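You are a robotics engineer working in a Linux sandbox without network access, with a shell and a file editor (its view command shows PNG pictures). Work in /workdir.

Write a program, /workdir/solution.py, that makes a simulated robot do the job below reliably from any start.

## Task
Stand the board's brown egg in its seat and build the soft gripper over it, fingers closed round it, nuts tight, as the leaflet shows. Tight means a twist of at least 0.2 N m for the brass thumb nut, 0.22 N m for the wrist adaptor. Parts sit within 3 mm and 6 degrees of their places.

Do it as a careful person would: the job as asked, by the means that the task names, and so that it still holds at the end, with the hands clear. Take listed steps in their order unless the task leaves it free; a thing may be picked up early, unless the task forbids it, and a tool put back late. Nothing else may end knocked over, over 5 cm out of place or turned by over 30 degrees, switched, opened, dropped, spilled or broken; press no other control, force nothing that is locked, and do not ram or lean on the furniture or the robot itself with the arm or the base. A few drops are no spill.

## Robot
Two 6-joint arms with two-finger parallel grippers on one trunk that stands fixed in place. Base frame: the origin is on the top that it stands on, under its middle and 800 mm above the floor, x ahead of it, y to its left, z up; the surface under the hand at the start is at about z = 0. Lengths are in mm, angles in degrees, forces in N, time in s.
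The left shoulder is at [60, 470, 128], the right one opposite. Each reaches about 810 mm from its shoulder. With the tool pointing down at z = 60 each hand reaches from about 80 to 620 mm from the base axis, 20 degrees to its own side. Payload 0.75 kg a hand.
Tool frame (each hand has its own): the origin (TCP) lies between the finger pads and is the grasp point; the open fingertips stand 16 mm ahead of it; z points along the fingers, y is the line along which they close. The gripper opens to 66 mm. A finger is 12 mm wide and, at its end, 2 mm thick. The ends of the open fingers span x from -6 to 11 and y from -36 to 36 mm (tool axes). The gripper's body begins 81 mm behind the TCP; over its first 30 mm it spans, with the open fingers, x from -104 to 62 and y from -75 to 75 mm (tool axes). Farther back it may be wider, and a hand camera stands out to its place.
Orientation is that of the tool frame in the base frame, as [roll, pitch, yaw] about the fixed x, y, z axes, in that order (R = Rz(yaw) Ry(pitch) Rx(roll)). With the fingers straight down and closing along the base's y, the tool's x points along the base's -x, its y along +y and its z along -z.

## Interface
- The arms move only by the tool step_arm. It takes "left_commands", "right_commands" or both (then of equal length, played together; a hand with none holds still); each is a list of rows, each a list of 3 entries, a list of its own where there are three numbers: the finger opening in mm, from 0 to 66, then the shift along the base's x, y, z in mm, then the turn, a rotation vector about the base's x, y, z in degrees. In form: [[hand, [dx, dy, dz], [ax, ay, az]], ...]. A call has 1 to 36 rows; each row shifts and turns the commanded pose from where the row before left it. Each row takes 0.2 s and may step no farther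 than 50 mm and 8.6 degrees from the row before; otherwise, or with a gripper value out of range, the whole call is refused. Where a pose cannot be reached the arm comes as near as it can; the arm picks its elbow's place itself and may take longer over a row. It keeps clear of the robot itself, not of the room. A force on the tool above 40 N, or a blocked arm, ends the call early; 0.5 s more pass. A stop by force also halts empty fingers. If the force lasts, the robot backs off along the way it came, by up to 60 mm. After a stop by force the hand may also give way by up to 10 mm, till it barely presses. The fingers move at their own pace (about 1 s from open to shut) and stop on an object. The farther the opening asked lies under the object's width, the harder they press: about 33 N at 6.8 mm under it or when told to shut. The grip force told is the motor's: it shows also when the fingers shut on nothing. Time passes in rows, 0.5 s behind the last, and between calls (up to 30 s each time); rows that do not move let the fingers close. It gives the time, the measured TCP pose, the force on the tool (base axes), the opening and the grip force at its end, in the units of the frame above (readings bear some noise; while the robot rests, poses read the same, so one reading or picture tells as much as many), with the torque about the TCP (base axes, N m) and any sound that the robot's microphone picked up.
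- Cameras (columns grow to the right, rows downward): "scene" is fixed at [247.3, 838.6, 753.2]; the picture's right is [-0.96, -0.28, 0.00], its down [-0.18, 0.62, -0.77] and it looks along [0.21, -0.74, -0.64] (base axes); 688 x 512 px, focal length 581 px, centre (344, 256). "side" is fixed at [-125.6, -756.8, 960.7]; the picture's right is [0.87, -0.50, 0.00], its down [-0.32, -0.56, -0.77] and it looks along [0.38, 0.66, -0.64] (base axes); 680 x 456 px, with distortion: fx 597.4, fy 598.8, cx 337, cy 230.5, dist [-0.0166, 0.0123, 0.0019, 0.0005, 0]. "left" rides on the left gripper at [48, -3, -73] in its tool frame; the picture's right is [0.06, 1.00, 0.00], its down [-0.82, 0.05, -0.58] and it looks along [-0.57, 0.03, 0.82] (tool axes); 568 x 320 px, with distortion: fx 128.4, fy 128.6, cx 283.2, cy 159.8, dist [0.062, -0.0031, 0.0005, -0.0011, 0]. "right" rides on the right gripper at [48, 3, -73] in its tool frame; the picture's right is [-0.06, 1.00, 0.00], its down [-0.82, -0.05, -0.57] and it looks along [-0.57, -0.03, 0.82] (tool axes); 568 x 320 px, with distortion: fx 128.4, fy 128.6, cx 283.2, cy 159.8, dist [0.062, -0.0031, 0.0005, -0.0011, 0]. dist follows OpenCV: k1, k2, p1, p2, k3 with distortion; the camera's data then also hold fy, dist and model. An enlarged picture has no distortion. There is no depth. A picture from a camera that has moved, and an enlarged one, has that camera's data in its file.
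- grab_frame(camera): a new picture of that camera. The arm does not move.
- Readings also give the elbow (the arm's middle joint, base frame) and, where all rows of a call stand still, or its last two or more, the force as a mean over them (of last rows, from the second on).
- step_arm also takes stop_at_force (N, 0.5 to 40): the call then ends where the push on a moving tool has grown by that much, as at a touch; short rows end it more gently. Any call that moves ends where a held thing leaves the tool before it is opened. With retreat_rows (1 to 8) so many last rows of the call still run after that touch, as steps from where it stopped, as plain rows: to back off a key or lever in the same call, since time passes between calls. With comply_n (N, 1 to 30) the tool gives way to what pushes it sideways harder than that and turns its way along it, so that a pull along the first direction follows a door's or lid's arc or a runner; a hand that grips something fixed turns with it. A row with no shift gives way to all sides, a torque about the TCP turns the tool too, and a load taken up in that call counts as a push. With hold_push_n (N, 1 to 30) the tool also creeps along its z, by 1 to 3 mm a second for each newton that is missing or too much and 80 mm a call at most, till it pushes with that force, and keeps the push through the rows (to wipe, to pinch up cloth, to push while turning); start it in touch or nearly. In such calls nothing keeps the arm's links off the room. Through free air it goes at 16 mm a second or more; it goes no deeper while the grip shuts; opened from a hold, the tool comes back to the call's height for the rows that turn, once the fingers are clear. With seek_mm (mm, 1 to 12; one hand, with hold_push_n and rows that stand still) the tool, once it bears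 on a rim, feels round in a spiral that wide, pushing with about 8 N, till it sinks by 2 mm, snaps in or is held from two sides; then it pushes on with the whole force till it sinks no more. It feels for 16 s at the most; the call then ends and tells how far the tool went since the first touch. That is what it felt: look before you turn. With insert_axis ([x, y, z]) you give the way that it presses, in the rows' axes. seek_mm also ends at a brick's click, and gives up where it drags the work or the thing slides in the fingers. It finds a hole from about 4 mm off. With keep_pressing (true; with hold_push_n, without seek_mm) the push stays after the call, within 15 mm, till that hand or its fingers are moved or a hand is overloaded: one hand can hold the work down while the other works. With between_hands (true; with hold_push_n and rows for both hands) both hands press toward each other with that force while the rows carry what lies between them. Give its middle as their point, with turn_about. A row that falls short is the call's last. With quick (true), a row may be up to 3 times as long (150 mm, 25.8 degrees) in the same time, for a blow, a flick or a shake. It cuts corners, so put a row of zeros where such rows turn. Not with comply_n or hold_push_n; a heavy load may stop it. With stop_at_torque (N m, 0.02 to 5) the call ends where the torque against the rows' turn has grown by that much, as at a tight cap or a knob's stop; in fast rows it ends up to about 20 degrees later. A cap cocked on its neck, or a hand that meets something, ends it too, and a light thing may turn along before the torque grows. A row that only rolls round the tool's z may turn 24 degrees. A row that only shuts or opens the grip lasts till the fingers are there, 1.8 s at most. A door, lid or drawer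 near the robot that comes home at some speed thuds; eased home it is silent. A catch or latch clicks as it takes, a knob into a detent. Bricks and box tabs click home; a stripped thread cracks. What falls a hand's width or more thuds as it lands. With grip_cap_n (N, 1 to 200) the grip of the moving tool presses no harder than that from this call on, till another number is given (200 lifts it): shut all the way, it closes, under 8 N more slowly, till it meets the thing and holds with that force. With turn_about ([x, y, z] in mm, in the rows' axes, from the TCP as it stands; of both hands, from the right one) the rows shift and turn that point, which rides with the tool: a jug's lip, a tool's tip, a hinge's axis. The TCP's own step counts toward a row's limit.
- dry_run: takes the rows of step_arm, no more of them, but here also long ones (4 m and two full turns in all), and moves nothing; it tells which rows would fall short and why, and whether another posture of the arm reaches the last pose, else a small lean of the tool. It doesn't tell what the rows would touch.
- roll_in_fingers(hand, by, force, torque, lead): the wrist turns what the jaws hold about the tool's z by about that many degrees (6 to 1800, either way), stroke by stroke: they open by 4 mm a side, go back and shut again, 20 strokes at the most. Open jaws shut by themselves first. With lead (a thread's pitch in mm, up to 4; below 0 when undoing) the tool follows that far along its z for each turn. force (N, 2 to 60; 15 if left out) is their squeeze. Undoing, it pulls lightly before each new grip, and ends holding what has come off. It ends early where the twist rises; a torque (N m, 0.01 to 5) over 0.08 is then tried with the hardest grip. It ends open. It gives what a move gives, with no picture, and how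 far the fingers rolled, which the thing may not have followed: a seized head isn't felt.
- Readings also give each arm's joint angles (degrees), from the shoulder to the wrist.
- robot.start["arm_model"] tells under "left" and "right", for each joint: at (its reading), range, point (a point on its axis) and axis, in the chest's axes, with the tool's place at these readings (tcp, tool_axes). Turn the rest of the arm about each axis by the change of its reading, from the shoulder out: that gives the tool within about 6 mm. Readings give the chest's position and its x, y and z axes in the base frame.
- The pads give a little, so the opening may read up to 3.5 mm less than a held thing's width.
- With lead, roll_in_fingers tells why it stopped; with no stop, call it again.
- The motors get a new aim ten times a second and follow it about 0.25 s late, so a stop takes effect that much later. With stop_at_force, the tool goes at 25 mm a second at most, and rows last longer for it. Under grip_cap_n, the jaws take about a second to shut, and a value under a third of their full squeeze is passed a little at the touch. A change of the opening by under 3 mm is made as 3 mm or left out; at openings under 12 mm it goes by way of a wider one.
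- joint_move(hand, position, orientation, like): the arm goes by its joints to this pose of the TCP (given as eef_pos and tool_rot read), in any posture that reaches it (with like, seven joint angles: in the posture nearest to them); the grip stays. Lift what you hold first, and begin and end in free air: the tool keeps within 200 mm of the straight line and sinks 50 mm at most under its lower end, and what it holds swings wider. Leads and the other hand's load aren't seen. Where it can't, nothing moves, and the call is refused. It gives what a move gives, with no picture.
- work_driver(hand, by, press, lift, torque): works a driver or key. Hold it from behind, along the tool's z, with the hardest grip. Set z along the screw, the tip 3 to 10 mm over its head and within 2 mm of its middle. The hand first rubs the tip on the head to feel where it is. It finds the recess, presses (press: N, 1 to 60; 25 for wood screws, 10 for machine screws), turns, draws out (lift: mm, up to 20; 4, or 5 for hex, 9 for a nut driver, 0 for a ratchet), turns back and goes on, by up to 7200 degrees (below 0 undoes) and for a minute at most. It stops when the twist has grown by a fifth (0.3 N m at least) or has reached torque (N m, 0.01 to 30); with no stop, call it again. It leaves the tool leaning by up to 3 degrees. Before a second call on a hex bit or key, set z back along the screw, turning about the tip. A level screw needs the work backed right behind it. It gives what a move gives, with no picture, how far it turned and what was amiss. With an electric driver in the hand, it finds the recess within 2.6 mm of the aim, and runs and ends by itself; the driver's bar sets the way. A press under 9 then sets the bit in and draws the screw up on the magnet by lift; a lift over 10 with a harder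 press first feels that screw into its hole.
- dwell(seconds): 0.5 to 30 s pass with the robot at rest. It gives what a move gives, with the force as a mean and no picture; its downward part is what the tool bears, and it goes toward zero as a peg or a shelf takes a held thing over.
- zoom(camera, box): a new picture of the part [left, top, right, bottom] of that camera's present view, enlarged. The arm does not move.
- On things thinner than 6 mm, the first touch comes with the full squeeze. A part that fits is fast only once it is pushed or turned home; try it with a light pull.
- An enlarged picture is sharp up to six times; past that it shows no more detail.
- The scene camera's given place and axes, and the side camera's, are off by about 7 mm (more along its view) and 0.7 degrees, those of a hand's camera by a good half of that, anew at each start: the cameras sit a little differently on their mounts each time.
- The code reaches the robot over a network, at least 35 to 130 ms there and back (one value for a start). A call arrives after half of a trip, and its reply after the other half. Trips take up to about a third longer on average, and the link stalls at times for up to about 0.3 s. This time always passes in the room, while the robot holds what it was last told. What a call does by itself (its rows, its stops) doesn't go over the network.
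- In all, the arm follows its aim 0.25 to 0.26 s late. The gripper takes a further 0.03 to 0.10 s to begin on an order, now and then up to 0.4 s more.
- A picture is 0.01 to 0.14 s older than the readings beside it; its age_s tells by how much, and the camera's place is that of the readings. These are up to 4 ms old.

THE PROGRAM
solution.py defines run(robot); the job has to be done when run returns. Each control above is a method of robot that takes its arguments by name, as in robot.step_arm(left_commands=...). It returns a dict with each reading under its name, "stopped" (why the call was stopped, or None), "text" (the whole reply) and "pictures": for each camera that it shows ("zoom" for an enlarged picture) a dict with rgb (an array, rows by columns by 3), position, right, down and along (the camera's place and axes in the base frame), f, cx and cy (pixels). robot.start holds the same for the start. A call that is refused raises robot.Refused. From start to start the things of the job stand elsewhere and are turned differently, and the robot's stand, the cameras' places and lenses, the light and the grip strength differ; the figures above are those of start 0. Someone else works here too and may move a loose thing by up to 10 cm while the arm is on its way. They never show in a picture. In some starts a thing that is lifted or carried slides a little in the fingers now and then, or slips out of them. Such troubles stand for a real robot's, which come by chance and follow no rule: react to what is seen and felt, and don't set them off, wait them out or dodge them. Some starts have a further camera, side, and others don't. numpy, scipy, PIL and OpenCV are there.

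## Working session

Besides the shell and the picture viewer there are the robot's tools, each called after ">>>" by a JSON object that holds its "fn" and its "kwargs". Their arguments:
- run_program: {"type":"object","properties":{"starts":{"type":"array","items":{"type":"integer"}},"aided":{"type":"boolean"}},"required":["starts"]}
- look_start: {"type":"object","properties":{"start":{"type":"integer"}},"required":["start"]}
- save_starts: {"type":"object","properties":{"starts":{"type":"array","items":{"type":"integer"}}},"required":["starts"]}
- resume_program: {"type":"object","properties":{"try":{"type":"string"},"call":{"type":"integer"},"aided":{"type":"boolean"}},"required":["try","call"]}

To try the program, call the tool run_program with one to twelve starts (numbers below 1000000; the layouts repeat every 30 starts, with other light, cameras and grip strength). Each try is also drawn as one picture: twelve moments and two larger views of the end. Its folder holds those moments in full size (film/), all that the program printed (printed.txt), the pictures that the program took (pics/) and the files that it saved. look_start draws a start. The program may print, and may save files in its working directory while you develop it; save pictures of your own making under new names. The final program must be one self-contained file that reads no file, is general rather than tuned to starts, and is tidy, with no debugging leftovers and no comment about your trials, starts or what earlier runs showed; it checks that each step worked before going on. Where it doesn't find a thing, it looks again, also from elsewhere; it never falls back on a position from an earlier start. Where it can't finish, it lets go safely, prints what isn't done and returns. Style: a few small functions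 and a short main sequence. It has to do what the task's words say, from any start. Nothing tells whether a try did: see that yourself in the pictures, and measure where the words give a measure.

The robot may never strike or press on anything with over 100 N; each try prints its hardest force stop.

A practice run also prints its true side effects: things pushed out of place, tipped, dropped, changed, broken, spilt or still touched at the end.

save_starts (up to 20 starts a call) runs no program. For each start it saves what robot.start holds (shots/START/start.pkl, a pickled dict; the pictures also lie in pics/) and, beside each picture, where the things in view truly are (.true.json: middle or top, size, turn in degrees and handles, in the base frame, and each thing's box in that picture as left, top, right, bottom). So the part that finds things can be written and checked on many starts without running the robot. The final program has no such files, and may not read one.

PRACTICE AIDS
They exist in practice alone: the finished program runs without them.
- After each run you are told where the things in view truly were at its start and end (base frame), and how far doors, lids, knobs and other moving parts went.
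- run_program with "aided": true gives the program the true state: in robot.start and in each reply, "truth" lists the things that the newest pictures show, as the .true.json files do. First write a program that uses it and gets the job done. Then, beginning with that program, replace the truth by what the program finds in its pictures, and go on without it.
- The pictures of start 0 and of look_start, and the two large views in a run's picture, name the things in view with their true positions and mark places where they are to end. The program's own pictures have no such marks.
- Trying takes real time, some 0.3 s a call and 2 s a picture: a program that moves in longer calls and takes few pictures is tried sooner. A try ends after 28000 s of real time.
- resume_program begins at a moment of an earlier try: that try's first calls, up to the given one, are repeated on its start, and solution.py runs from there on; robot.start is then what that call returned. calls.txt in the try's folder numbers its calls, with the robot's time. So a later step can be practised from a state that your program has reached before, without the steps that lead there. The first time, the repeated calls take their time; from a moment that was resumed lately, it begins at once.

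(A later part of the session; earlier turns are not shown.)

```bash
cd /workdir; wc -l src/*; cat src/e_arm*.py
```

```text
   134 src/a_geometry.py
   244 src/b_shapes.py
   258 src/c_vision.py
    86 src/d_belief.py
   254 src/e_arm.py
    95 src/f_space.py
   268 src/g_cell.py
   205 src/h_parts.py
   474 src/i_handling.py
   128 src/j_job.py
  2146 total
# -------------------------------------------------------------------------------------------------- arms

UPPER_ARM, FOREARM, WRIST, BEND = 305.9, 300.0, 199.8, 11.31
LOW, HIGH = np.array([-100, -95, 23, -168, 14, -168]), np.array([100, 66, 165, 168, 121, 168])
FRICTION = np.array([.22, .55, .45, .12, .15, .22])
STIFFNESS = np.array([.8, 2, 1.4, .5, .5, .3])
PLAY = np.array([.05, .06, .1, .12, .12, .15])
WIDEST = 66
ROUGHLY = np.array([1, 1, 1, 1.5, 1.5, 1.5])
HAND = Shape().block(rect(-22, 26, -76, 76), -100, -76).block(rect(-112, -30, -22, 22), -135, -90)
HAND = HAND.block(rect(24, 62, -10, 10), -100, -75).block(rect(-32, 32, -32, 32), -225, -100).done()
LINK = Shape().block(rect(-34, 34, -34, 34), -25, 320).done()


def spin(axis, degrees):
    """Like about(), for the y or z axis, and quicker."""
    i, j = (2, 0) if axis is Y else (0, 1)
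    T = np.tile(np.eye(4), np.shape(degrees) + (1, 1))
    T[..., i, i] = T[..., j, j] = np.cos(np.radians(degrees))
    T[..., j, i] = np.sin(np.radians(degrees))
    T[..., i, j] = -T[..., j, i]
    return T


def links(base, side, q):
    """The frames of upper arm, forearm and tool at the joint angles q."""
    q1, q2, q3, q4, q5, q6 = np.moveaxis(q, -1, 0)
    upper = base @ spin(Z, side * q1) @ spin(Y, q2 + BEND)
    fore = upper @ along(Z, UPPER_ARM) @ spin(Y, q3 - BEND)
    wrist = fore @ along(Z, FOREARM) @ spin(Z, side * q4) @ spin(Y, q5) @ spin(Z, side * q6)
    return upper, fore, wrist @ along(Z, WRIST)


def joint_angles(base, side, tool):
    """The joint angles for a pose of the tool, with the elbow up and the wrist bent forward."""
    tool = inv(base) @ tool
    x, y, z = np.moveaxis(move(tool, -WRIST * Z), -1, 0)
    cos = (x * x + y * y + z * z - UPPER_ARM ** 2 - FOREARM ** 2) / (2 * UPPER_ARM * FOREARM)
    elbow = np.arccos(np.clip(cos, -1, 1))
    lean = np.arctan2(np.hypot(x, y), z) - np.arctan2(FOREARM * np.sin(elbow), UPPER_ARM + FOREARM * np.cos(elbow))
    waist, lean, elbow = np.degrees([np.arctan2(y, x), lean, elbow])
    R = spin(Y, -lean - elbow) @ spin(Z, -waist) @ tool
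    roll, pitch, turn = np.degrees([np.arctan2(R[..., 1, 2], R[..., 0, 2]), np.arccos(R[..., 2, 2].clip(-1, 1)),
                                    np.arctan2(R[..., 2, 1], -R[..., 2, 0])])
    return np.stack([side * waist, lean - BEND, elbow + BEND, side * roll, pitch, side * turn], -1)


def steps_between(a, b):
    """The shifts and turns, in the base's axes, that lead from the poses a to the poses b."""
    return np.concatenate([b[..., :3, 3] - a[..., :3, 3], twist(b @ inv(a))[..., 3:]], -1)


def leeway(q):
    """How far the joints are from the ends of their useful range. A nearly straight elbow steers badly."""
    return np.minimum((q - LOW) * (1, 1, .25, 1, 1, 1), HIGH - q).min(-1)


@lru_cache(64)
def hand_spheres(opening):
    """Spheres that cover the hand, as x, y, z and radius in the tool frame."""
    finger = [(x, y, z, 0) for z in (15.5, 11, 6, 0, -7, -15) for y in (.1 * (15.5 - z), 2 + .44 * (15.5 - z))
              for x in np.linspace(-.8 - .36 * (15.5 - z), 9 + .22 * (15.5 - z), 3 + (z < 8) + (z < -3))]
    finger += [(x, y, z, r) for y, z, r, xs in ((12, -24, 9, (-8, 1, 11)), (15, -37, 11, (-12, 1, 13)),
                                                (16, -53, 13, (-16, 1, 18)), (16, -70, 13, (-9, 9))) for x in xs]
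    fingers = [(x, side * (y + opening / 2), z, r) for x, y, z, r in finger for side in (1, -1)]
    rail = [(x, y, z, 7) for x, z in ((-24, -97), (-13, -87), (13, -87), (24, -97)) for y in np.linspace(-69, 69, 13)]
    rail += [(x, y, z, 0) for x, z in ((-30, -96), (-19, -81), (19, -81), (30, -96)) for y in (-75, 75)]
    cameras = [(x, y, z, 13.5) for x, z in ((-96, -111), (-78, -119)) for y in (-10, 10)]
    cameras += [(x, y, z, 2) for x, z in ((-109, -116), (-101, -97), (-64, -114)) for y in (-19, 19)]
    body = [(53, -83, 12.5), (35, -84, 7), (-33, -94, 11), (-52, -125, 13), (-24, -120, 21), (-2, -120, 20),
            (0, -160, 36), (0, -200, 40)]
    return np.array(fingers + rail + cameras + [(x, 0, z, r) for x, z, r in body])


class Arm:
    """One arm: its motors' angles, and the errors that tell where its tool truly is."""

    def __init__(self, robot, name):
        self.robot, self.name, self.side = robot, name, 1 if name == 'right' else -1
        chest = frame(np.array(robot.start['chest axes']).T, robot.start['chest position'])
        self.shoulder = pose(at=move(chest, np.array(robot.start['arm_model'][name]['point'][1])))
        self.errors = np.zeros(18)  # the shoulder's twist, the joints' offsets, the joints' passing play
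        self.parent, self.span, self.load, self.moored = None, slice(0), None, False
        self.travel, self.opening, self.girth, self.q = 0, WIDEST, 0, np.zeros(6)
        self.read(robot.start)

    def read(self, reply):
        axes = Rotation.from_euler('xyz', reply[self.name + '_tool_rot'], degrees=True).as_matrix()
        self.reading = frame(axes, reply[self.name + '_eef_pos'])
        before, self.q = self.q, joint_angles(self.shoulder, self.side, self.reading)
        self.travel += abs(self.q - before).sum()
        self.width = float(np.clip(reply[self.name + '_grip_width'], 0, WIDEST))
        self.force = np.array(reply[self.name + '_wrist_force'])
        self.torque = np.array(reply[self.name + '_wrist_torque'])
        wrists = self.tool(self.q + .01 * np.eye(7, 6, -1)) @ along(Z, -WRIST)
        torques = steps_between(wrists[0], wrists[1:]) / .01 @ np.r_[np.degrees(self.force) / 1000, self.torque]
        if not self.moored:  # the forces read falsely while the hand grips something that is screwed down
            self.lag = np.clip(.3 * np.tanh((self.q - before) / .3) * FRICTION - torques / STIFFNESS, -FRICTION, FRICTION)

    def frames(self, q, errors=None):
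        errors = self.errors if errors is None else errors
        return links(self.shoulder @ untwist(errors[..., :6]), self.side, q + errors[..., 6:12] + errors[..., 12:])

    def tool(self, q):
        return self.frames(q)[2]

    def joints(self, tool):
        base = self.shoulder @ untwist(self.errors[:6])
        return joint_angles(base, self.side, tool) - self.errors[6:12] - self.errors[12:]

    def world(self):
        return self.tool(self.q)

    def slope(self):
        return twist(inv(self.world()) @ self.frames(self.q, self.errors + .01 * np.eye(18))[2]).T / .01

    def nudge(self, step):
        self.errors = self.errors + step

    def bodies(self):
        upper, fore, tool = self.frames(self.q)
        return [(jaws_shape(round(self.width)), tool), (HAND, tool), (LINK, fore), (LINK, upper)]

    def spheres(self, q, opening=None, laden=True):
        """Centres and radii of spheres that cover the arm and its load at each of the joint angles q."""
        _, fore, tool = self.frames(q)
        hand = hand_spheres(round(self.width if opening is None else opening))
        if laden and self.load is not None:
            hand = np.r_[hand, np.pad(move(self.load.local, self.load.shape.points), ((0, 0), (0, 1)))]
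        centres = np.concatenate([move(tool, hand[:, :3]), move(fore, np.outer(range(0, 300, 50), Z))], -2)
        return centres, np.r_[hand[:, 3], [42] * 6]

    def play(self, steps, rest=0, **options):
        """Runs rows of shift and turn, and then some still rows. Tells why they were stopped, if at all."""
        splits = 1 + (norm(steps.reshape(-1, 2, 3), axis=2) / (49, 25 if 'quick' in options else 8.5)).max(1).astype(int)
        steps = np.pad(np.repeat(steps / splits[:, None], splits, 0), ((0, rest), (0, 0)))
        rows = [[float(self.opening), step[:3].tolist(), step[3:].tolist()] for step in steps]
        for first in range(0, len(rows), 36):
            reply = self.robot.step_arm(**{self.name + '_commands': rows[first:first + 36]}, **options)
            self.read(reply)
            if reply['stopped']:
                break
        return reply['stopped']

    def follow(self, path, lags, **options):
        """Runs through joint angles, a row each, aiming past them by the lags and by the sag under gravity."""
        _, fore, tool = links(self.shoulder, self.side, path[:, None] + .01 * np.eye(7, 6, -1))
        heights = .05 * fore[..., 2, 3] + .145 * move(tool, -96 * Z)[..., 2]
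        aims = links(self.shoulder, self.side, path + lags + (heights[:, 1:] - heights[:, :1]) / .01 / STIFFNESS)[2]
        self.lag = lags[-1]
        return self.play(steps_between(aims[:-1], aims[1:]), **options)

    def send(self, path, **options):
        """Runs along a path of joint angles, and pushes each joint through its friction."""
        path, lags = np.r_[[self.q], path], [self.lag]
        for step in np.diff(path, axis=0):
            lags.append(np.clip(lags[-1] + step * FRICTION / .15, -FRICTION, FRICTION))
        return self.follow(path, lags, **options)

    def set_jaws(self, opening, squeeze=None):
        self.opening, self.moored = min(opening, WIDEST), False
        self.play(np.zeros((0, 6)), rest=1, **({} if squeeze is None else {'grip_cap_n': squeeze}))

    def gripping(self):
        """Whether the jaws are still kept apart by what they closed on."""
        return self.width > .7 * self.girth - 3

    def push(self, axis, force, rest, **options):
        return self.play(np.zeros((0, 6)), rest, hold_push_n=force, insert_axis=axis.tolist(), **options)

    def press(self, axis, force):
        """Creeps along an axis till the tool pushes with this force and gets no farther."""
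        for _ in range(6):
            before = self.world()
            if self.push(axis, force, 6) or (self.world() - before)[:3, 3] @ axis < .4:
                break

    def ease(self, axis):
        """Takes off a push, which would otherwise stay."""
        for _ in range(3):
            if self.bearing(axis) > 3:
                self.push(axis, 1, 12)

    def feel(self, axis, force, width):
        """Feels round on a rim for the opening."""
        self.push(axis, force, 2, seek_mm=width)

    def bearing(self, axis):
        """The force with which the tool bears on something along an axis, beyond the joints' friction."""
        rates = self.joints(pose(at=axis) @ self.world()) - self.q
        return -self.force @ axis - 1000 * np.radians(abs(rates)) @ (FRICTION * STIFFNESS)

    def error(self, held, goal):
        return twist(inv(goal) @ self.world() @ held)

    def correct(self, held, goal, tolerance, **options):
        """One small step that brings a frame held by the tool near its goal, in spite of friction and scatter."""
        rng, probes = np.random.default_rng(0), self.tool(self.q + .01 * np.eye(6))
        error = self.error(held, goal) / tolerance
        effect = (twist(inv(goal) @ probes @ held) / tolerance - error) / .01
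        forward = steps_between(self.world(), probes) / .01
        best, scatter = -error @ np.linalg.solve(effect, forward), rng.normal(size=(32, 1, 6))
        longest = max(3, norm(best[:3]))
        lags = (self.lag + .3 * FRICTION * rng.normal(size=scatter.shape)).clip(-FRICTION, FRICTION)
        for size in (1.5, .7, .3):
            steps = best + size * rng.normal(size=(200, 6)) * (1, 1, 1, .2, .2, .2)
            steps[::2, 3:] = 0
            steps *= np.minimum(1, longest / norm(steps[:, :3], axis=1))[:, None]
            sizes = norm(steps.reshape(-1, 2, 3), axis=2)
            sizes = np.minimum(.8 * sizes, (.35, .27) + sizes * (.12, 0)).repeat(3, 1)
            pushes = (steps + sizes * scatter) @ np.linalg.inv(forward)
            moves = pushes + .8 * (lags - (lags + pushes).clip(-FRICTION, FRICTION))
            best = steps[np.hypot(.8, norm(error + moves @ effect, axis=2)).mean(0).argmin()]
        return self.play(best[None], **options)

    def lead(self, held, goals, tolerance=ROUGHLY):
        """Takes a held frame through poses that lie close together. It gives up where it meets resistance."""
        for goal in goals:
            way = unit((goal - self.world() @ held)[:3, 3])
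            if self.correct(held, goal, tolerance) or self.bearing(way) > 11:
                self.ease(way)
                raise Setback(f'the {self.name} hand met something')

    def settle(self, held, goal, tolerance, tries=10):
        """Brings a held frame within the tolerance of its goal, as far as it can."""
        for _ in range(tries):
            if abs(self.error(held, goal) / tolerance).max() > 1:
                self.lead(held, [goal], tolerance)

    def glide(self, held, start, goal, stride=12):
        """Leads a held frame along a straight way."""
        way = twist(inv(start) @ goal)
        count = int(max(norm(way[:3]) / stride, norm(way[3:]) / 5)) + 1
        self.lead(held, start @ untwist(np.outer(np.arange(1, count + 1) / count, way)))

    def near(self, q):
        return norm(self.error(pose(), self.tool(q)) / np.repeat((16, 4), 3)) < 1

    def paced(self, waypoints, speed):
        """Joint angles through the waypoints, a row apart at this speed, starting and ending softly."""
        waypoints = np.r_[[self.q], np.reshape(waypoints, (-1, 6))]
        fine = np.concatenate([np.linspace(a, b, 12, endpoint=False) for a, b in zip(waypoints, waypoints[1:])]
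                              + [waypoints[-1:]])
        tools = self.tool(fine)
        steps = twist(inv(tools[:-1]) @ tools[1:])
        rows = np.max([norm(steps[:, :3], axis=1) / (.2 * speed), norm(steps[:, 3:], axis=1) / min(6.5, speed / 12),
                       abs(np.diff(fine, axis=0)).max(1) / 12], axis=0)
        rows = np.r_[0, np.cumsum(rows + 1e-9)]
        count = int(np.ceil(rows[-1]))
        pace = np.r_[.4, np.ones(count - 1), .6] if count > 2 else np.ones(count)
        marks = np.cumsum(pace) / pace.sum() * rows[-1]
        return np.stack([np.interp(marks, rows, column) for column in fine.T], 1)
```

```bash
cd /workdir; cat src/i_handling*.py
```

```text
# ---------------------------------------------------------------------------------------------- handling

RACK_WAY = pose(at=np.array([(-46, 0, 2), (0, 0, 2), (0, 0, 0)]))
STEP, TIGHT = 7.5, .48
BACKS = np.array([0, 8, 20, 35, 50, 75, 100, 130])


class Site(namedtuple('Site', 'base way')):
    """A place for a part, as the last of a way of poses in the frame of a thing."""

    def world(self):
        return self.base.world() @ self.way

    def axis(self):
        """The direction of the way's last stretch."""
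        return unit(np.diff(self.world()[-2:, :3, 3], axis=0)[0])

    def tolerance(self):
        return np.r_[.4 + .8 * abs(self.axis() @ self.world()[-1, :3, :3]), 1.5, 1.5, 2]

    def matching(self, part):
        """The same site, turned as nearly like the part as its symmetry allows."""
        offsets = twist(inv(self.world()[-1] @ part.kind.symmetry) @ part.world())
        return Site(self.base, self.way @ part.kind.symmetry[norm(offsets[:, 3:], axis=1).argmin()])

    def gap(self, part):
        return move(self.matching(part).world()[-1], part.shape.middle) - part.centre()

    def shortfall(self, part):
        return self.gap(part) @ self.axis()

    def misfit(self, part):
        """How far a part is from this place, in mm and in degrees."""
        offset = inv(self.matching(part).world()[-1]) @ part.world()
        return norm(self.gap(part)), angle(offset[:3, 2], Z) if part.kind.round else norm(twist(offset)[3:])

    def holds(self, part):
        """Whether a part has gone so far in that it stays."""
        aside = norm(np.cross(self.gap(part), self.axis()))
        return -9 < self.shortfall(part) < part.kind.caught and aside < 4 and self.misfit(part)[1] < 20


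def backed(tools, distance):
    """Tool poses drawn back between the fingers' own line and straight up."""
    y, z = tools[..., :3, 1], tools[..., :3, 2]
    return frame(np.eye(3), np.multiply.outer(distance, unit(Z - y * y[..., 2:] - z))) @ tools


def standoffs(arm, tools, clearance, least, slack=0):
    """From how far back the tool poses are best approached, and at what cost. A cramped standoff costs more."""
    backs, costs, tight = np.zeros(len(tools)), np.full(len(tools), np.inf), np.zeros(len(tools))
    left = np.arange(len(tools))
    for back in BACKS:
        q = arm.joints(backed(tools[left], back))
        play = leeway(q) + slack / 3
        left, play, room = left[play > 1], play[play > 1], clearance(q[play > 1]) + slack
        left, play, room = (values[room > .3 + .03 * back] for values in (left, play, room))
        tight[left] = np.maximum(tight[left], (2 + .1 * back) / (room + .5) + 8 / (play + 2))
        free = (room > 15) & (back >= least)
        cost = tight[left] + back / 100 + np.where(free, 0, 10 if back >= 20 else np.inf)
        backs[left[cost < costs[left]]] = back
        costs[left], left = np.minimum(costs[left], cost), left[~free]
    return backs, costs


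def reach(cell, arm, part, T, tools, opening, slack=0):
    """Standoffs and costs of these poses of the tool round the part, if that lay at T."""
    found, usable = np.full((2, len(tools)), np.inf), tools[:, 2, 2] < .3
    clearance = cell.clearance(arm, opening, [part], [(part.shape, T)], laden=False)
    found[:, usable] = standoffs(arm, tools[usable], clearance, 50, slack)
    return found


def way_costs(cell, arm, part, way, grips, opening, slack=0, turns=None):
    """The costs of turns and grips for a part that is led along a way of poses, and taken or let go at the last."""
    held = combine(part.kind.symmetry if turns is None else turns, grips)
    costs = reach(cell, arm, part, way[-1], way[-1] @ held, opening, slack)[1]
    clearance = cell.clearance(arm, part.kind.width, [part], laden=False)
    for T in way[:-1]:
        costs[np.isfinite(costs)] += .5 * standoffs(arm, T @ held[np.isfinite(costs)], clearance, 0, slack)[1]
    return costs.reshape(-1, len(grips))


def rack_sites(cell, part):
    """The free slots of the rack, for a finger that faces either way."""
    others = [inv(cell.board.world()) @ other.world() for other in cell.parts if other is not part]
    return [Site(cell.board, RACK_WAY @ pose((0, 0, yaw), (x - yaw / 25, y, 122)))
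            for x, y in RACK_SLOTS if all(norm(T[:3, 3] - (x, y, 122)) > 25 for T in others) for yaw in (0, 180)]


def board_sites(cell, part, turns):
    """Sites on free stretches of the board, for a part in any of these turns."""
    spots = move(cell.board.world(), grid(rect(-95, 130, -270, 280), 15, 9))
    others = np.vstack([move(t.world(), t.shape.points) for t in cell.things() if t is not part])
    room = norm(spots[:, None, :2] - others[others[:, 2] > BOARD_TOP + 3, :2], axis=2).min(1) - part.kind.size
    room[cell.hidden(spots, spots.mean(0) + 9000 * Z, [part])] = -1
    turns = turns @ pose(at=-part.shape.middle)
    turns = along(Z, BOARD_TOP - move(turns, part.kind.shape.points)[..., 2].min(1)) @ turns
    worth, places = np.minimum(room, 60) - .03 * norm(spots - part.centre(), axis=1) - 99 * (room < 8), []
    while len(places) < len(turns) or len(places) < 5 * len(turns) and worth.max() > -30:
        best = spots[worth.argmax()]
        places += list(pose(at=best * (1, 1, 0)) @ turns)
        worth[norm(spots - best, axis=1) < 110] = -999
    return [Site(cell.board, inv(cell.board.world()) @ along(Z, [12, 0]) @ T) for T in places]


def resting_sites(cell, part):
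    """Sites where a part would lie still, to be taken up anew."""
    if part.kind.shape is FINGER:
        return rack_sites(cell, part)
    lying = about(Z, np.arange(0, 360, 45)) @ about(Y, 90)
    return board_sites(cell, part, np.r_[pose()[None], lying] if part.kind.round else about(Z, np.arange(0, 120, 20)))


def way_in(cell, part, site):
    """The poses that lead to where a part is: along its slot or pin if it is in one, in its own frame."""
    for other in [site] + rack_sites(cell, part) * (part.kind.shape is FINGER):
        way = other.world()[:, :3, 3]
        if norm(other.gap(part)) < min(norm(way[0] - way[-1]) + 15, 30):
            return inv(part.world()) @ pose(at=way - way[-1]) @ part.world()
    return pose()[None]


def plans(cell, part, site):
    """Ever more painstaking plans: the cost, the arm and grip to take a part with, and the site to take it to next.

    In the second it may be put down on the way. In the third the fingers may open less, and close on it askew.
    """
    def costs(way, opening, turns):
        return np.array([way_costs(cell, arm, part, way, kind.grips, opening, 0, turns) for arm in cell.arms])

    def best():
        own = kind.costs + 2 * kind.grips[:, 2, 2] + 5 + 2 * cell.whim(2, len(kind.grips))
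        table = np.array([first.min(1)] + ends)
        hops = (table[:, None] + table + own).reshape(len(table), len(table), -1)
        total, after = dijkstra(hops.min(2), indices=1, return_predecessors=True)
        after = max(after[0], 1)
        side, k = divmod(hops[0, after].argmin(), len(kind.grips))
        return total[0], cell.arms[side], turns[first[side, :, k].argmin()] @ kind.grips[k], sites[after - 1], part

    kind, start, turns = part.kind, part.world() @ way_in(cell, part, site), part.kind.symmetry
    first, sites, ends = costs(start, kind.gape, turns), [site], [costs(site.world(), kind.ajar, turns).min(1)]
    yield best()
    sites += resting_sites(cell, part)
    ends += [costs(other.world(), kind.gape, turns[::1 + kind.round]).min(1) for other in sites[1:]]
    yield best()
    turns = pivot(kind.waist * Z, ASKEW) if kind.round else turns
    first = costs(start, kind.ajar, turns) + 20 * norm(turns[:, 2:3, :2], axis=2)
    yield best()


def easiest(cell, parts, site):
    """The plan for the part that is easiest to bring to a site."""
    options = []
    for enough, more in zip((16, 19, np.inf), zip(*[plans(cell, part, site) for part in parts])):
        options += more
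        best = min(options, key=lambda option: option[0])
        if best[0] < enough:
            return best[1:]
    raise Setback(f'no hand gets at the {parts[0].kind.name}')


def opening_for(cell, arm, part, tool):
    """The fingers open well clear of a part if there is room for that."""
    roomy = cell.clearance(arm, part.kind.gape, [part], laden=False)(arm.joints(tool)) > .3
    return part.kind.gape if roomy else part.kind.ajar


def approach(cell, part, arm, grip, fast=False):
    """Brings the open fingers round a part, at this pose of the tool in the part's frame. A loose part must show."""
    planned = part.world() @ grip
    opening = opening_for(cell, arm, part, planned)
    back = reach(cell, arm, part, part.world(), planned[None], opening, 1)[0, 0] or 20
    arm.set_jaws(opening)
    cell.go(arm, arm.joints(backed(planned, back)))
    stops = [back] + [stop for stop in (45, 18) if stop < back - 15] + [0]
    for stop, after in zip(stops, stops[1:]):
        view = cell.look(arm, part.centre(), part.kind.size + 14)
        if cell.observe(part, view, .53, NUDGED) is False and not fast:
            raise Setback(f'the {part.kind.name} is not where it was')
        if cell.clearance(arm, opening, [part])(arm.joints(part.world() @ grip)) < -3:
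            raise Setback(f'there is no room round the {part.kind.name}')
        arm.glide(inv(grip), *backed(part.world() @ grip, [stop, after]) @ inv(grip))
    return back


def pinch(part, arm, grip, tolerance=(1, 1, 1, 2, 2, 2)):
    """Shuts the fingers on a part. Gives the lag of the joints before that."""
    arm.settle(inv(grip), part.world(), np.array(tolerance), 5)
    lag, arm.girth = arm.lag, part.kind.girth(grip)
    arm.set_jaws(0, part.kind.squeeze)
    if not arm.gripping() or arm.width > arm.girth + 2 + part.kind.width * abs(grip[2, 1]):
        raise Setback(f'the fingers missed the {part.kind.name}')
    return lag


def pick(cell, part, arm, grip):
    """Takes hold of a part. Tells how far to draw back with it."""
    part.sure = False
    back = approach(cell, part, arm, grip)
    pinch(part, arm, grip)
    cell.belief.adopt(part, arm)
    askew = abs(grip[2, 1]) * norm(grip[:2, 1])
    part.local[1, 3] -= move(part.local, move(grip, PINCH))[1]
    arm.load, part.sure = cell.belief.reset(part, part.drift(1) + part.kind.doubt(0, 50 * askew)), True
    return back


def draw_out(cell, arm, site, back=40):
    """Takes the held part out of where it lies."""
    part = arm.load
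    way = part.world() @ way_in(cell, part, site)[::-1]
    for start, goal in zip(way, way[1:]):
        arm.glide(part.local, start, goal, 8)
    arm.glide(pose(), arm.world(), backed(arm.world(), back), 20)
    check_load(cell, arm)


def check_load(cell, arm, view=None):
    """Sees how the held part lies in the fingers. Soft parts are squashed between them."""
    part, kind = arm.load, arm.load.kind
    if kind.soft:
        share = (arm.width + .3 + min(kind.squeeze / 33, 1)) / arm.girth
        part.shape = Squashed(kind.shape, part.local[1, :3], np.clip(share, .7, 1))
    view = view or cell.snap(arm.camera, part.centre(), kind.size + 10)
    if not arm.gripping() or cell.observe(part, view, .5, (.2, 2, 5)) is False and part.sure:
        part.sure = False
        raise Setback(f'the {kind.name} has slipped')


def bring(cell, arm, site):
    """Carries the held part to the last stretch of a site's way. Gives the site, turned to suit the hand."""
    part, grip = arm.load, inv(arm.load.local)
    costs = way_costs(cell, arm, part, site.world(), grip[None], part.kind.ajar, slack=3)
    if np.isinf(costs.min()):
        raise Setback(f'the {part.kind.name} lies wrongly in the fingers')
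    site = Site(site.base, site.way @ part.kind.symmetry[costs.argmin()])
    tool = site.world()[0] @ grip
    back = standoffs(arm, tool[None], cell.clearance(arm), 20 * (len(site.way) < 3), 3)[0][0]
    back = back or 60 * (len(site.way) < 3)
    cell.go(arm, arm.joints(backed(tool, back)))
    for k in range(2):
        cell.bearings(cell.snap(arm.camera))
        watch(cell, arm, site)
        way = site.world() @ inv(part.local)
        way = np.r_[backed(way[0], [back, 15, 0] if len(way) < 3 else [back, 0]), way[1:-1]] @ part.local
        arm.glide(part.local, *way[k:k + 2])
    return site


def watch(cell, arm, site, camera=None):
    """Looks at the held part and at the place that it is to go to. Tells whether that place was seen."""
    part = arm.load
    ends = np.array([part.centre(), move(site.world()[-1], part.shape.middle)])
    view = cell.snap(camera or arm.camera, ends.mean(0), norm(ends[0] - ends[1]) / 2 + part.kind.size + 8)
    if camera is None:
        check_load(cell, arm, view)
        return cell.review(view, site.base)
    return cell.review(view, site.base) and cell.observe(part, view, .62)


def let_go(cell, arm, part):
    """Opens the fingers, and draws them back without brushing the part."""
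    tool = arm.world()
    arm.set_jaws(opening_for(cell, arm, part, tool))
    arm.glide(pose(), tool, backed(tool, 6), 3.5)
    back = standoffs(arm, tool[None], cell.clearance(arm, without=[part]), 50, 3)[0][0] or 30
    arm.glide(pose(), *backed(tool, [6, back]), 15)


def release(cell, arm, parent):
    """Leaves the held part on a thing."""
    part, arm.load = arm.load, None
    part.shape, part.sure = part.kind.shape, False
    cell.belief.adopt(part, parent)
    cell.belief.jolt(part, 2)
    let_go(cell, arm, part)


def put_down(cell, arm, site):
    """Leaves the held part at a resting site. A squashed finger must swell first, or it would fall through the rack."""
    part, site, racked = arm.load, bring(cell, arm, site), len(site.way) == len(RACK_WAY)
    goal = pose(at=2 * racked * Z) @ site.world()[-1]
    arm.glide(part.local, part.world(), pose(at=2 * Z) @ goal, 6)
    arm.settle(part.local, goal, np.array([1, 1, .7, 2, 2, 2]), 3)
    if racked:
        arm.set_jaws(0, 4)
    release(cell, arm, site.base)
    part.sure = racked


def fetch(cell, part, site):
    """Brings a part to a site, with as many changes of grip as that needs. Gives the arm, and the site as turned."""
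    for _ in range(4):
        inside, (arm, grip, stop, _) = site.holds(part), easiest(cell, [part], site)
        back = pick(cell, part, arm, grip)
        if inside and stop is site:
            return arm, site.matching(part)
        draw_out(cell, arm, site, back)
        if stop is site:
            return arm, bring(cell, arm, site)
        put_down(cell, arm, stop)
        if not part.sure:
            confirm(cell, part)
    raise Setback(f'the {part.kind.name} does not come into a useful grip')


def unload(cell, arm, site):
    """Empties a hand after a setback. The part stays in its site if it is in, or else is put down."""
    part = arm.load
    arm.set_jaws(0)
    if arm.width < 1.5:
        arm.load = None
        return strike_off(cell, part)
    if part.sure and site.holds(part):
        return release(cell, arm, site.base)
    part.sure, arm.girth = part.sure and arm.gripping(), min(arm.girth, arm.width + 2)
    draw_out(cell, arm, site)
    hanging = board_sites(cell, part, about(Z, np.arange(0, 360, 45)) @ about(Y, 180) @ frame(part.local[:3, :3], 0 * Z))
    lifted = [[Site(other.base, along(Z, lift) @ other.way) for other in hanging] for lift in (0, 5, 12, 25)]
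    for sites in [resting_sites(cell, part) * part.sure] + lifted:
        costs = [way_costs(cell, arm, part, other.world(), inv(part.local)[None], part.kind.gape).min() + cell.whim()
                 for other in sites]
        if np.isfinite(costs).any():
            return put_down(cell, arm, sites[np.argmin(costs)])
    raise Setback(f'there is no room for the {part.kind.name}')


# ---------------------------------------------------------------------------------------------- fitting

def align(cell, arm, site):
    """Looks and corrects till the held part stands exactly before the last stretch of its way."""
    for k in range(3):
        if not watch(cell, arm, site):
            cell.bearings(cell.snap(arm.camera))
        for camera in cell.fixed:
            watch(cell, arm, site, camera)
        if k and abs(arm.error(arm.load.local, site.world()[-2]) / site.tolerance()).max() < 1.3:
            return
        arm.settle(arm.load.local, site.world()[-2], site.tolerance())


def enter(arm, site, depth=5.5, gate=0):
    """Feeds the held part forward, keeping it on its line. Tells whether it got that deep.

    If it strays from the line before it is through the gate, it goes back to start again.
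    """
    start, axis, aim = site.world()[-2], site.axis(), 0
    for _ in range(12 + 3 * gate):
        error = arm.error(arm.load.local, start)
        sunk, astray = error[:3] @ (axis @ start[:3, :3]), abs(error[2]) > 1 and aim < gate + 1
        if gate and astray:
            aim = -.5
        elif sunk > depth:
            return True
        else:
            aim = min(max(aim, sunk) + 1.5, sunk + np.clip((4 - arm.bearing(axis)) / 2, -1, 3.5))
        arm.correct(arm.load.local, pose(at=aim * axis) @ start, site.tolerance())
    return False


def insert(cell, arm, site, forces=(3,)):
    """Pushes the held part home along its way, feeling for the opening if it bears on a rim."""
    part = arm.load
    for _ in range(3):
        if not site.holds(part):
            align(cell, arm, site)
            if not enter(arm, site):
                arm.feel(site.axis(), 3, 3)
        for force in forces:
            arm.press(site.axis(), force + 2 * min(cell.mishaps, 3))
        arm.ease(site.axis())
        cell.belief.jolt(site.base)
        watch(cell, arm, site)
        if site.holds(part):
            return
        arm.glide(part.local, part.world(), site.world()[-2], 5)
    raise Setback(f'the {part.kind.name} does not go home')


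def nestle(cell, arm, site):
    """Stands the egg in its seat."""
    align(cell, arm, site)
    for share in (.4, .7, 1):
        arm.correct(arm.load.local, site.world()[0] @ along(Z, -10 * share), site.tolerance())
    arm.press(-Z, 2)


def slide(cell, arm, site):
    """Slides a finger into its slot. The stand gives way to a push, so only the pictures tell how it goes."""
    part = arm.load
    for height in (0, .8, -.8, 1.5, -1.5):
        if not site.holds(part):
            mouth = Site(site.base, site.way @ along(Z, height))
            align(cell, arm, mouth)
            enter(arm, mouth, 7, 4)
        left, stalls = site.shortfall(part), 0
        while stalls < 2:
            for stride in np.linspace(0, min(left + 1, 8), 3)[1:]:
                arm.correct(part.local, site.world()[-1] @ along(X, left - stride), site.tolerance())
            cell.belief.jolt(site.base, 3)
            for camera in cell.fixed + [None]:
                watch(cell, arm, site, camera)
            before, left = left, site.shortfall(part)
            if left < 1:
                return
            stalls += before - left < stride / 3
        if left < 2.5:
            return
        arm.glide(part.local, part.world(), site.world()[-2], 5)
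        cell.belief.jolt(site.base, 3)
    raise Setback('the finger does not go into its slot')


def best_stroke(cell, arm, part):
    """The best clockwise stroke of a hand round a threaded part: its worth, and the grips along it."""
    clearance, options = cell.clearance(arm, part.kind.gape, [part]), []
    for lean in (0, -10, 10, -17, 17, -24, 24, -32, 32, -40, 40):
        grip = pose((0, 180 - lean, 0), part.kind.waist * Z) @ pose(at=(not lean) * 2 * X - PINCH)
        grips = about(Z, -np.arange(0, 720, STEP)) @ grip
        q = arm.joints(part.world() @ grips)
        good = (leeway(q) > 3) & (clearance(q) > 3) & (abs(q - np.roll(q, 1, 0)).max(1) < 25)
        run = 0
        for k in range(len(q)):
            run = min(run + 1, 41) * good[k]
            options.append(((run - 1) / (1 + (lean / 17) ** 2), grips[k + 1 - run:k + 1]))
    return max(options, key=lambda option: option[0])


def wind(arm, held, axis, degrees, **options):
    """Turns a frame held by the hand clockwise about the z of another, and leads it onto that axis."""
    start = inv(axis) @ arm.world() @ held
    shares = np.linspace(0, 1, round(degrees / STEP) + 1)[1:]
    off = np.r_[start[:2, 3], .3 + degrees / 330, twist(swing(Z, start[:3, 2]))[3:]]
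    path = axis @ untwist(-np.outer(shares, off)) @ pivot(start[:3, 3], about(Z, -degrees * shares)) @ start
    return arm.send(arm.joints(path @ inv(held)), **options)


def tighten(arm, axis):
    """Turns on in small steps till the twist is well over what is asked, friction and all. Tells whether it got tight."""
    twists = []
    while len(twists) < 12 and max(twists, default=0) < TIGHT and max(twists[-2:] * (len(twists) > 2), default=1) > .2:
        turned_on = arm.joints(axis @ about(Z, -2) @ inv(axis) @ arm.world())
        arm.follow(np.array([arm.q, turned_on]), np.array([arm.lag, arm.lag]))
        twists.append(arm.torque[2])
    return max(twists) > .8 * TIGHT


def screw(cell, part):
    """Runs a threaded part down to its place and tightens it."""
    cell.belief.reset(part, spread(.3, .3, 1.5, 1, 1, 0))
    (_, grips), arm = max([(best_stroke(cell, arm, part), arm) for arm in cell.arms], key=lambda o: o[0][0])
    stroke, home = STEP * (len(grips) - 1), inv(cell.board.world()) @ part.world()
    k = standoffs(arm, part.world() @ grips, cell.clearance(arm, part.kind.gape), 50)[1].argmin()
    approach(cell, part, arm, grips[k], fast=True)
    for _ in range(int(4500 / stroke)):
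        arm.set_jaws(part.kind.gape)
        arm.send(arm.joints(part.world() @ grips[:k + 1:2][::-1]), rest=1, quick=True)
        view = cell.snap(arm.camera, part.centre(), 50)
        cell.review(view)
        cell.observe(part, view, .55)
        arm.lag, arm.moored = pinch(part, arm, grips[0], (1.3, 1.3, 2, 3, 3, 5)), True
        axis = part.world()
        held, k = inv(arm.world()) @ axis, len(grips) - 1
        axis[:2, 3] += np.clip((cell.board.world() @ home - axis)[:2, 3] / 3, -1, 1)
        for share in np.array_split(range(k), k // 13 + 1):
            if wind(arm, held, axis, STEP * len(share), stop_at_torque=.12) and tighten(arm, axis):
                return let_go(cell, arm, part)
        part.local = part.local @ along(Z, -1.1 * stroke / 360)
        cell.belief.loosen(part, spread(.1, .1, .4, .2, .2, 0))
        cell.belief.jolt(part.parent, .6)
    raise Setback(f'the {part.kind.name} does not get tight')
```

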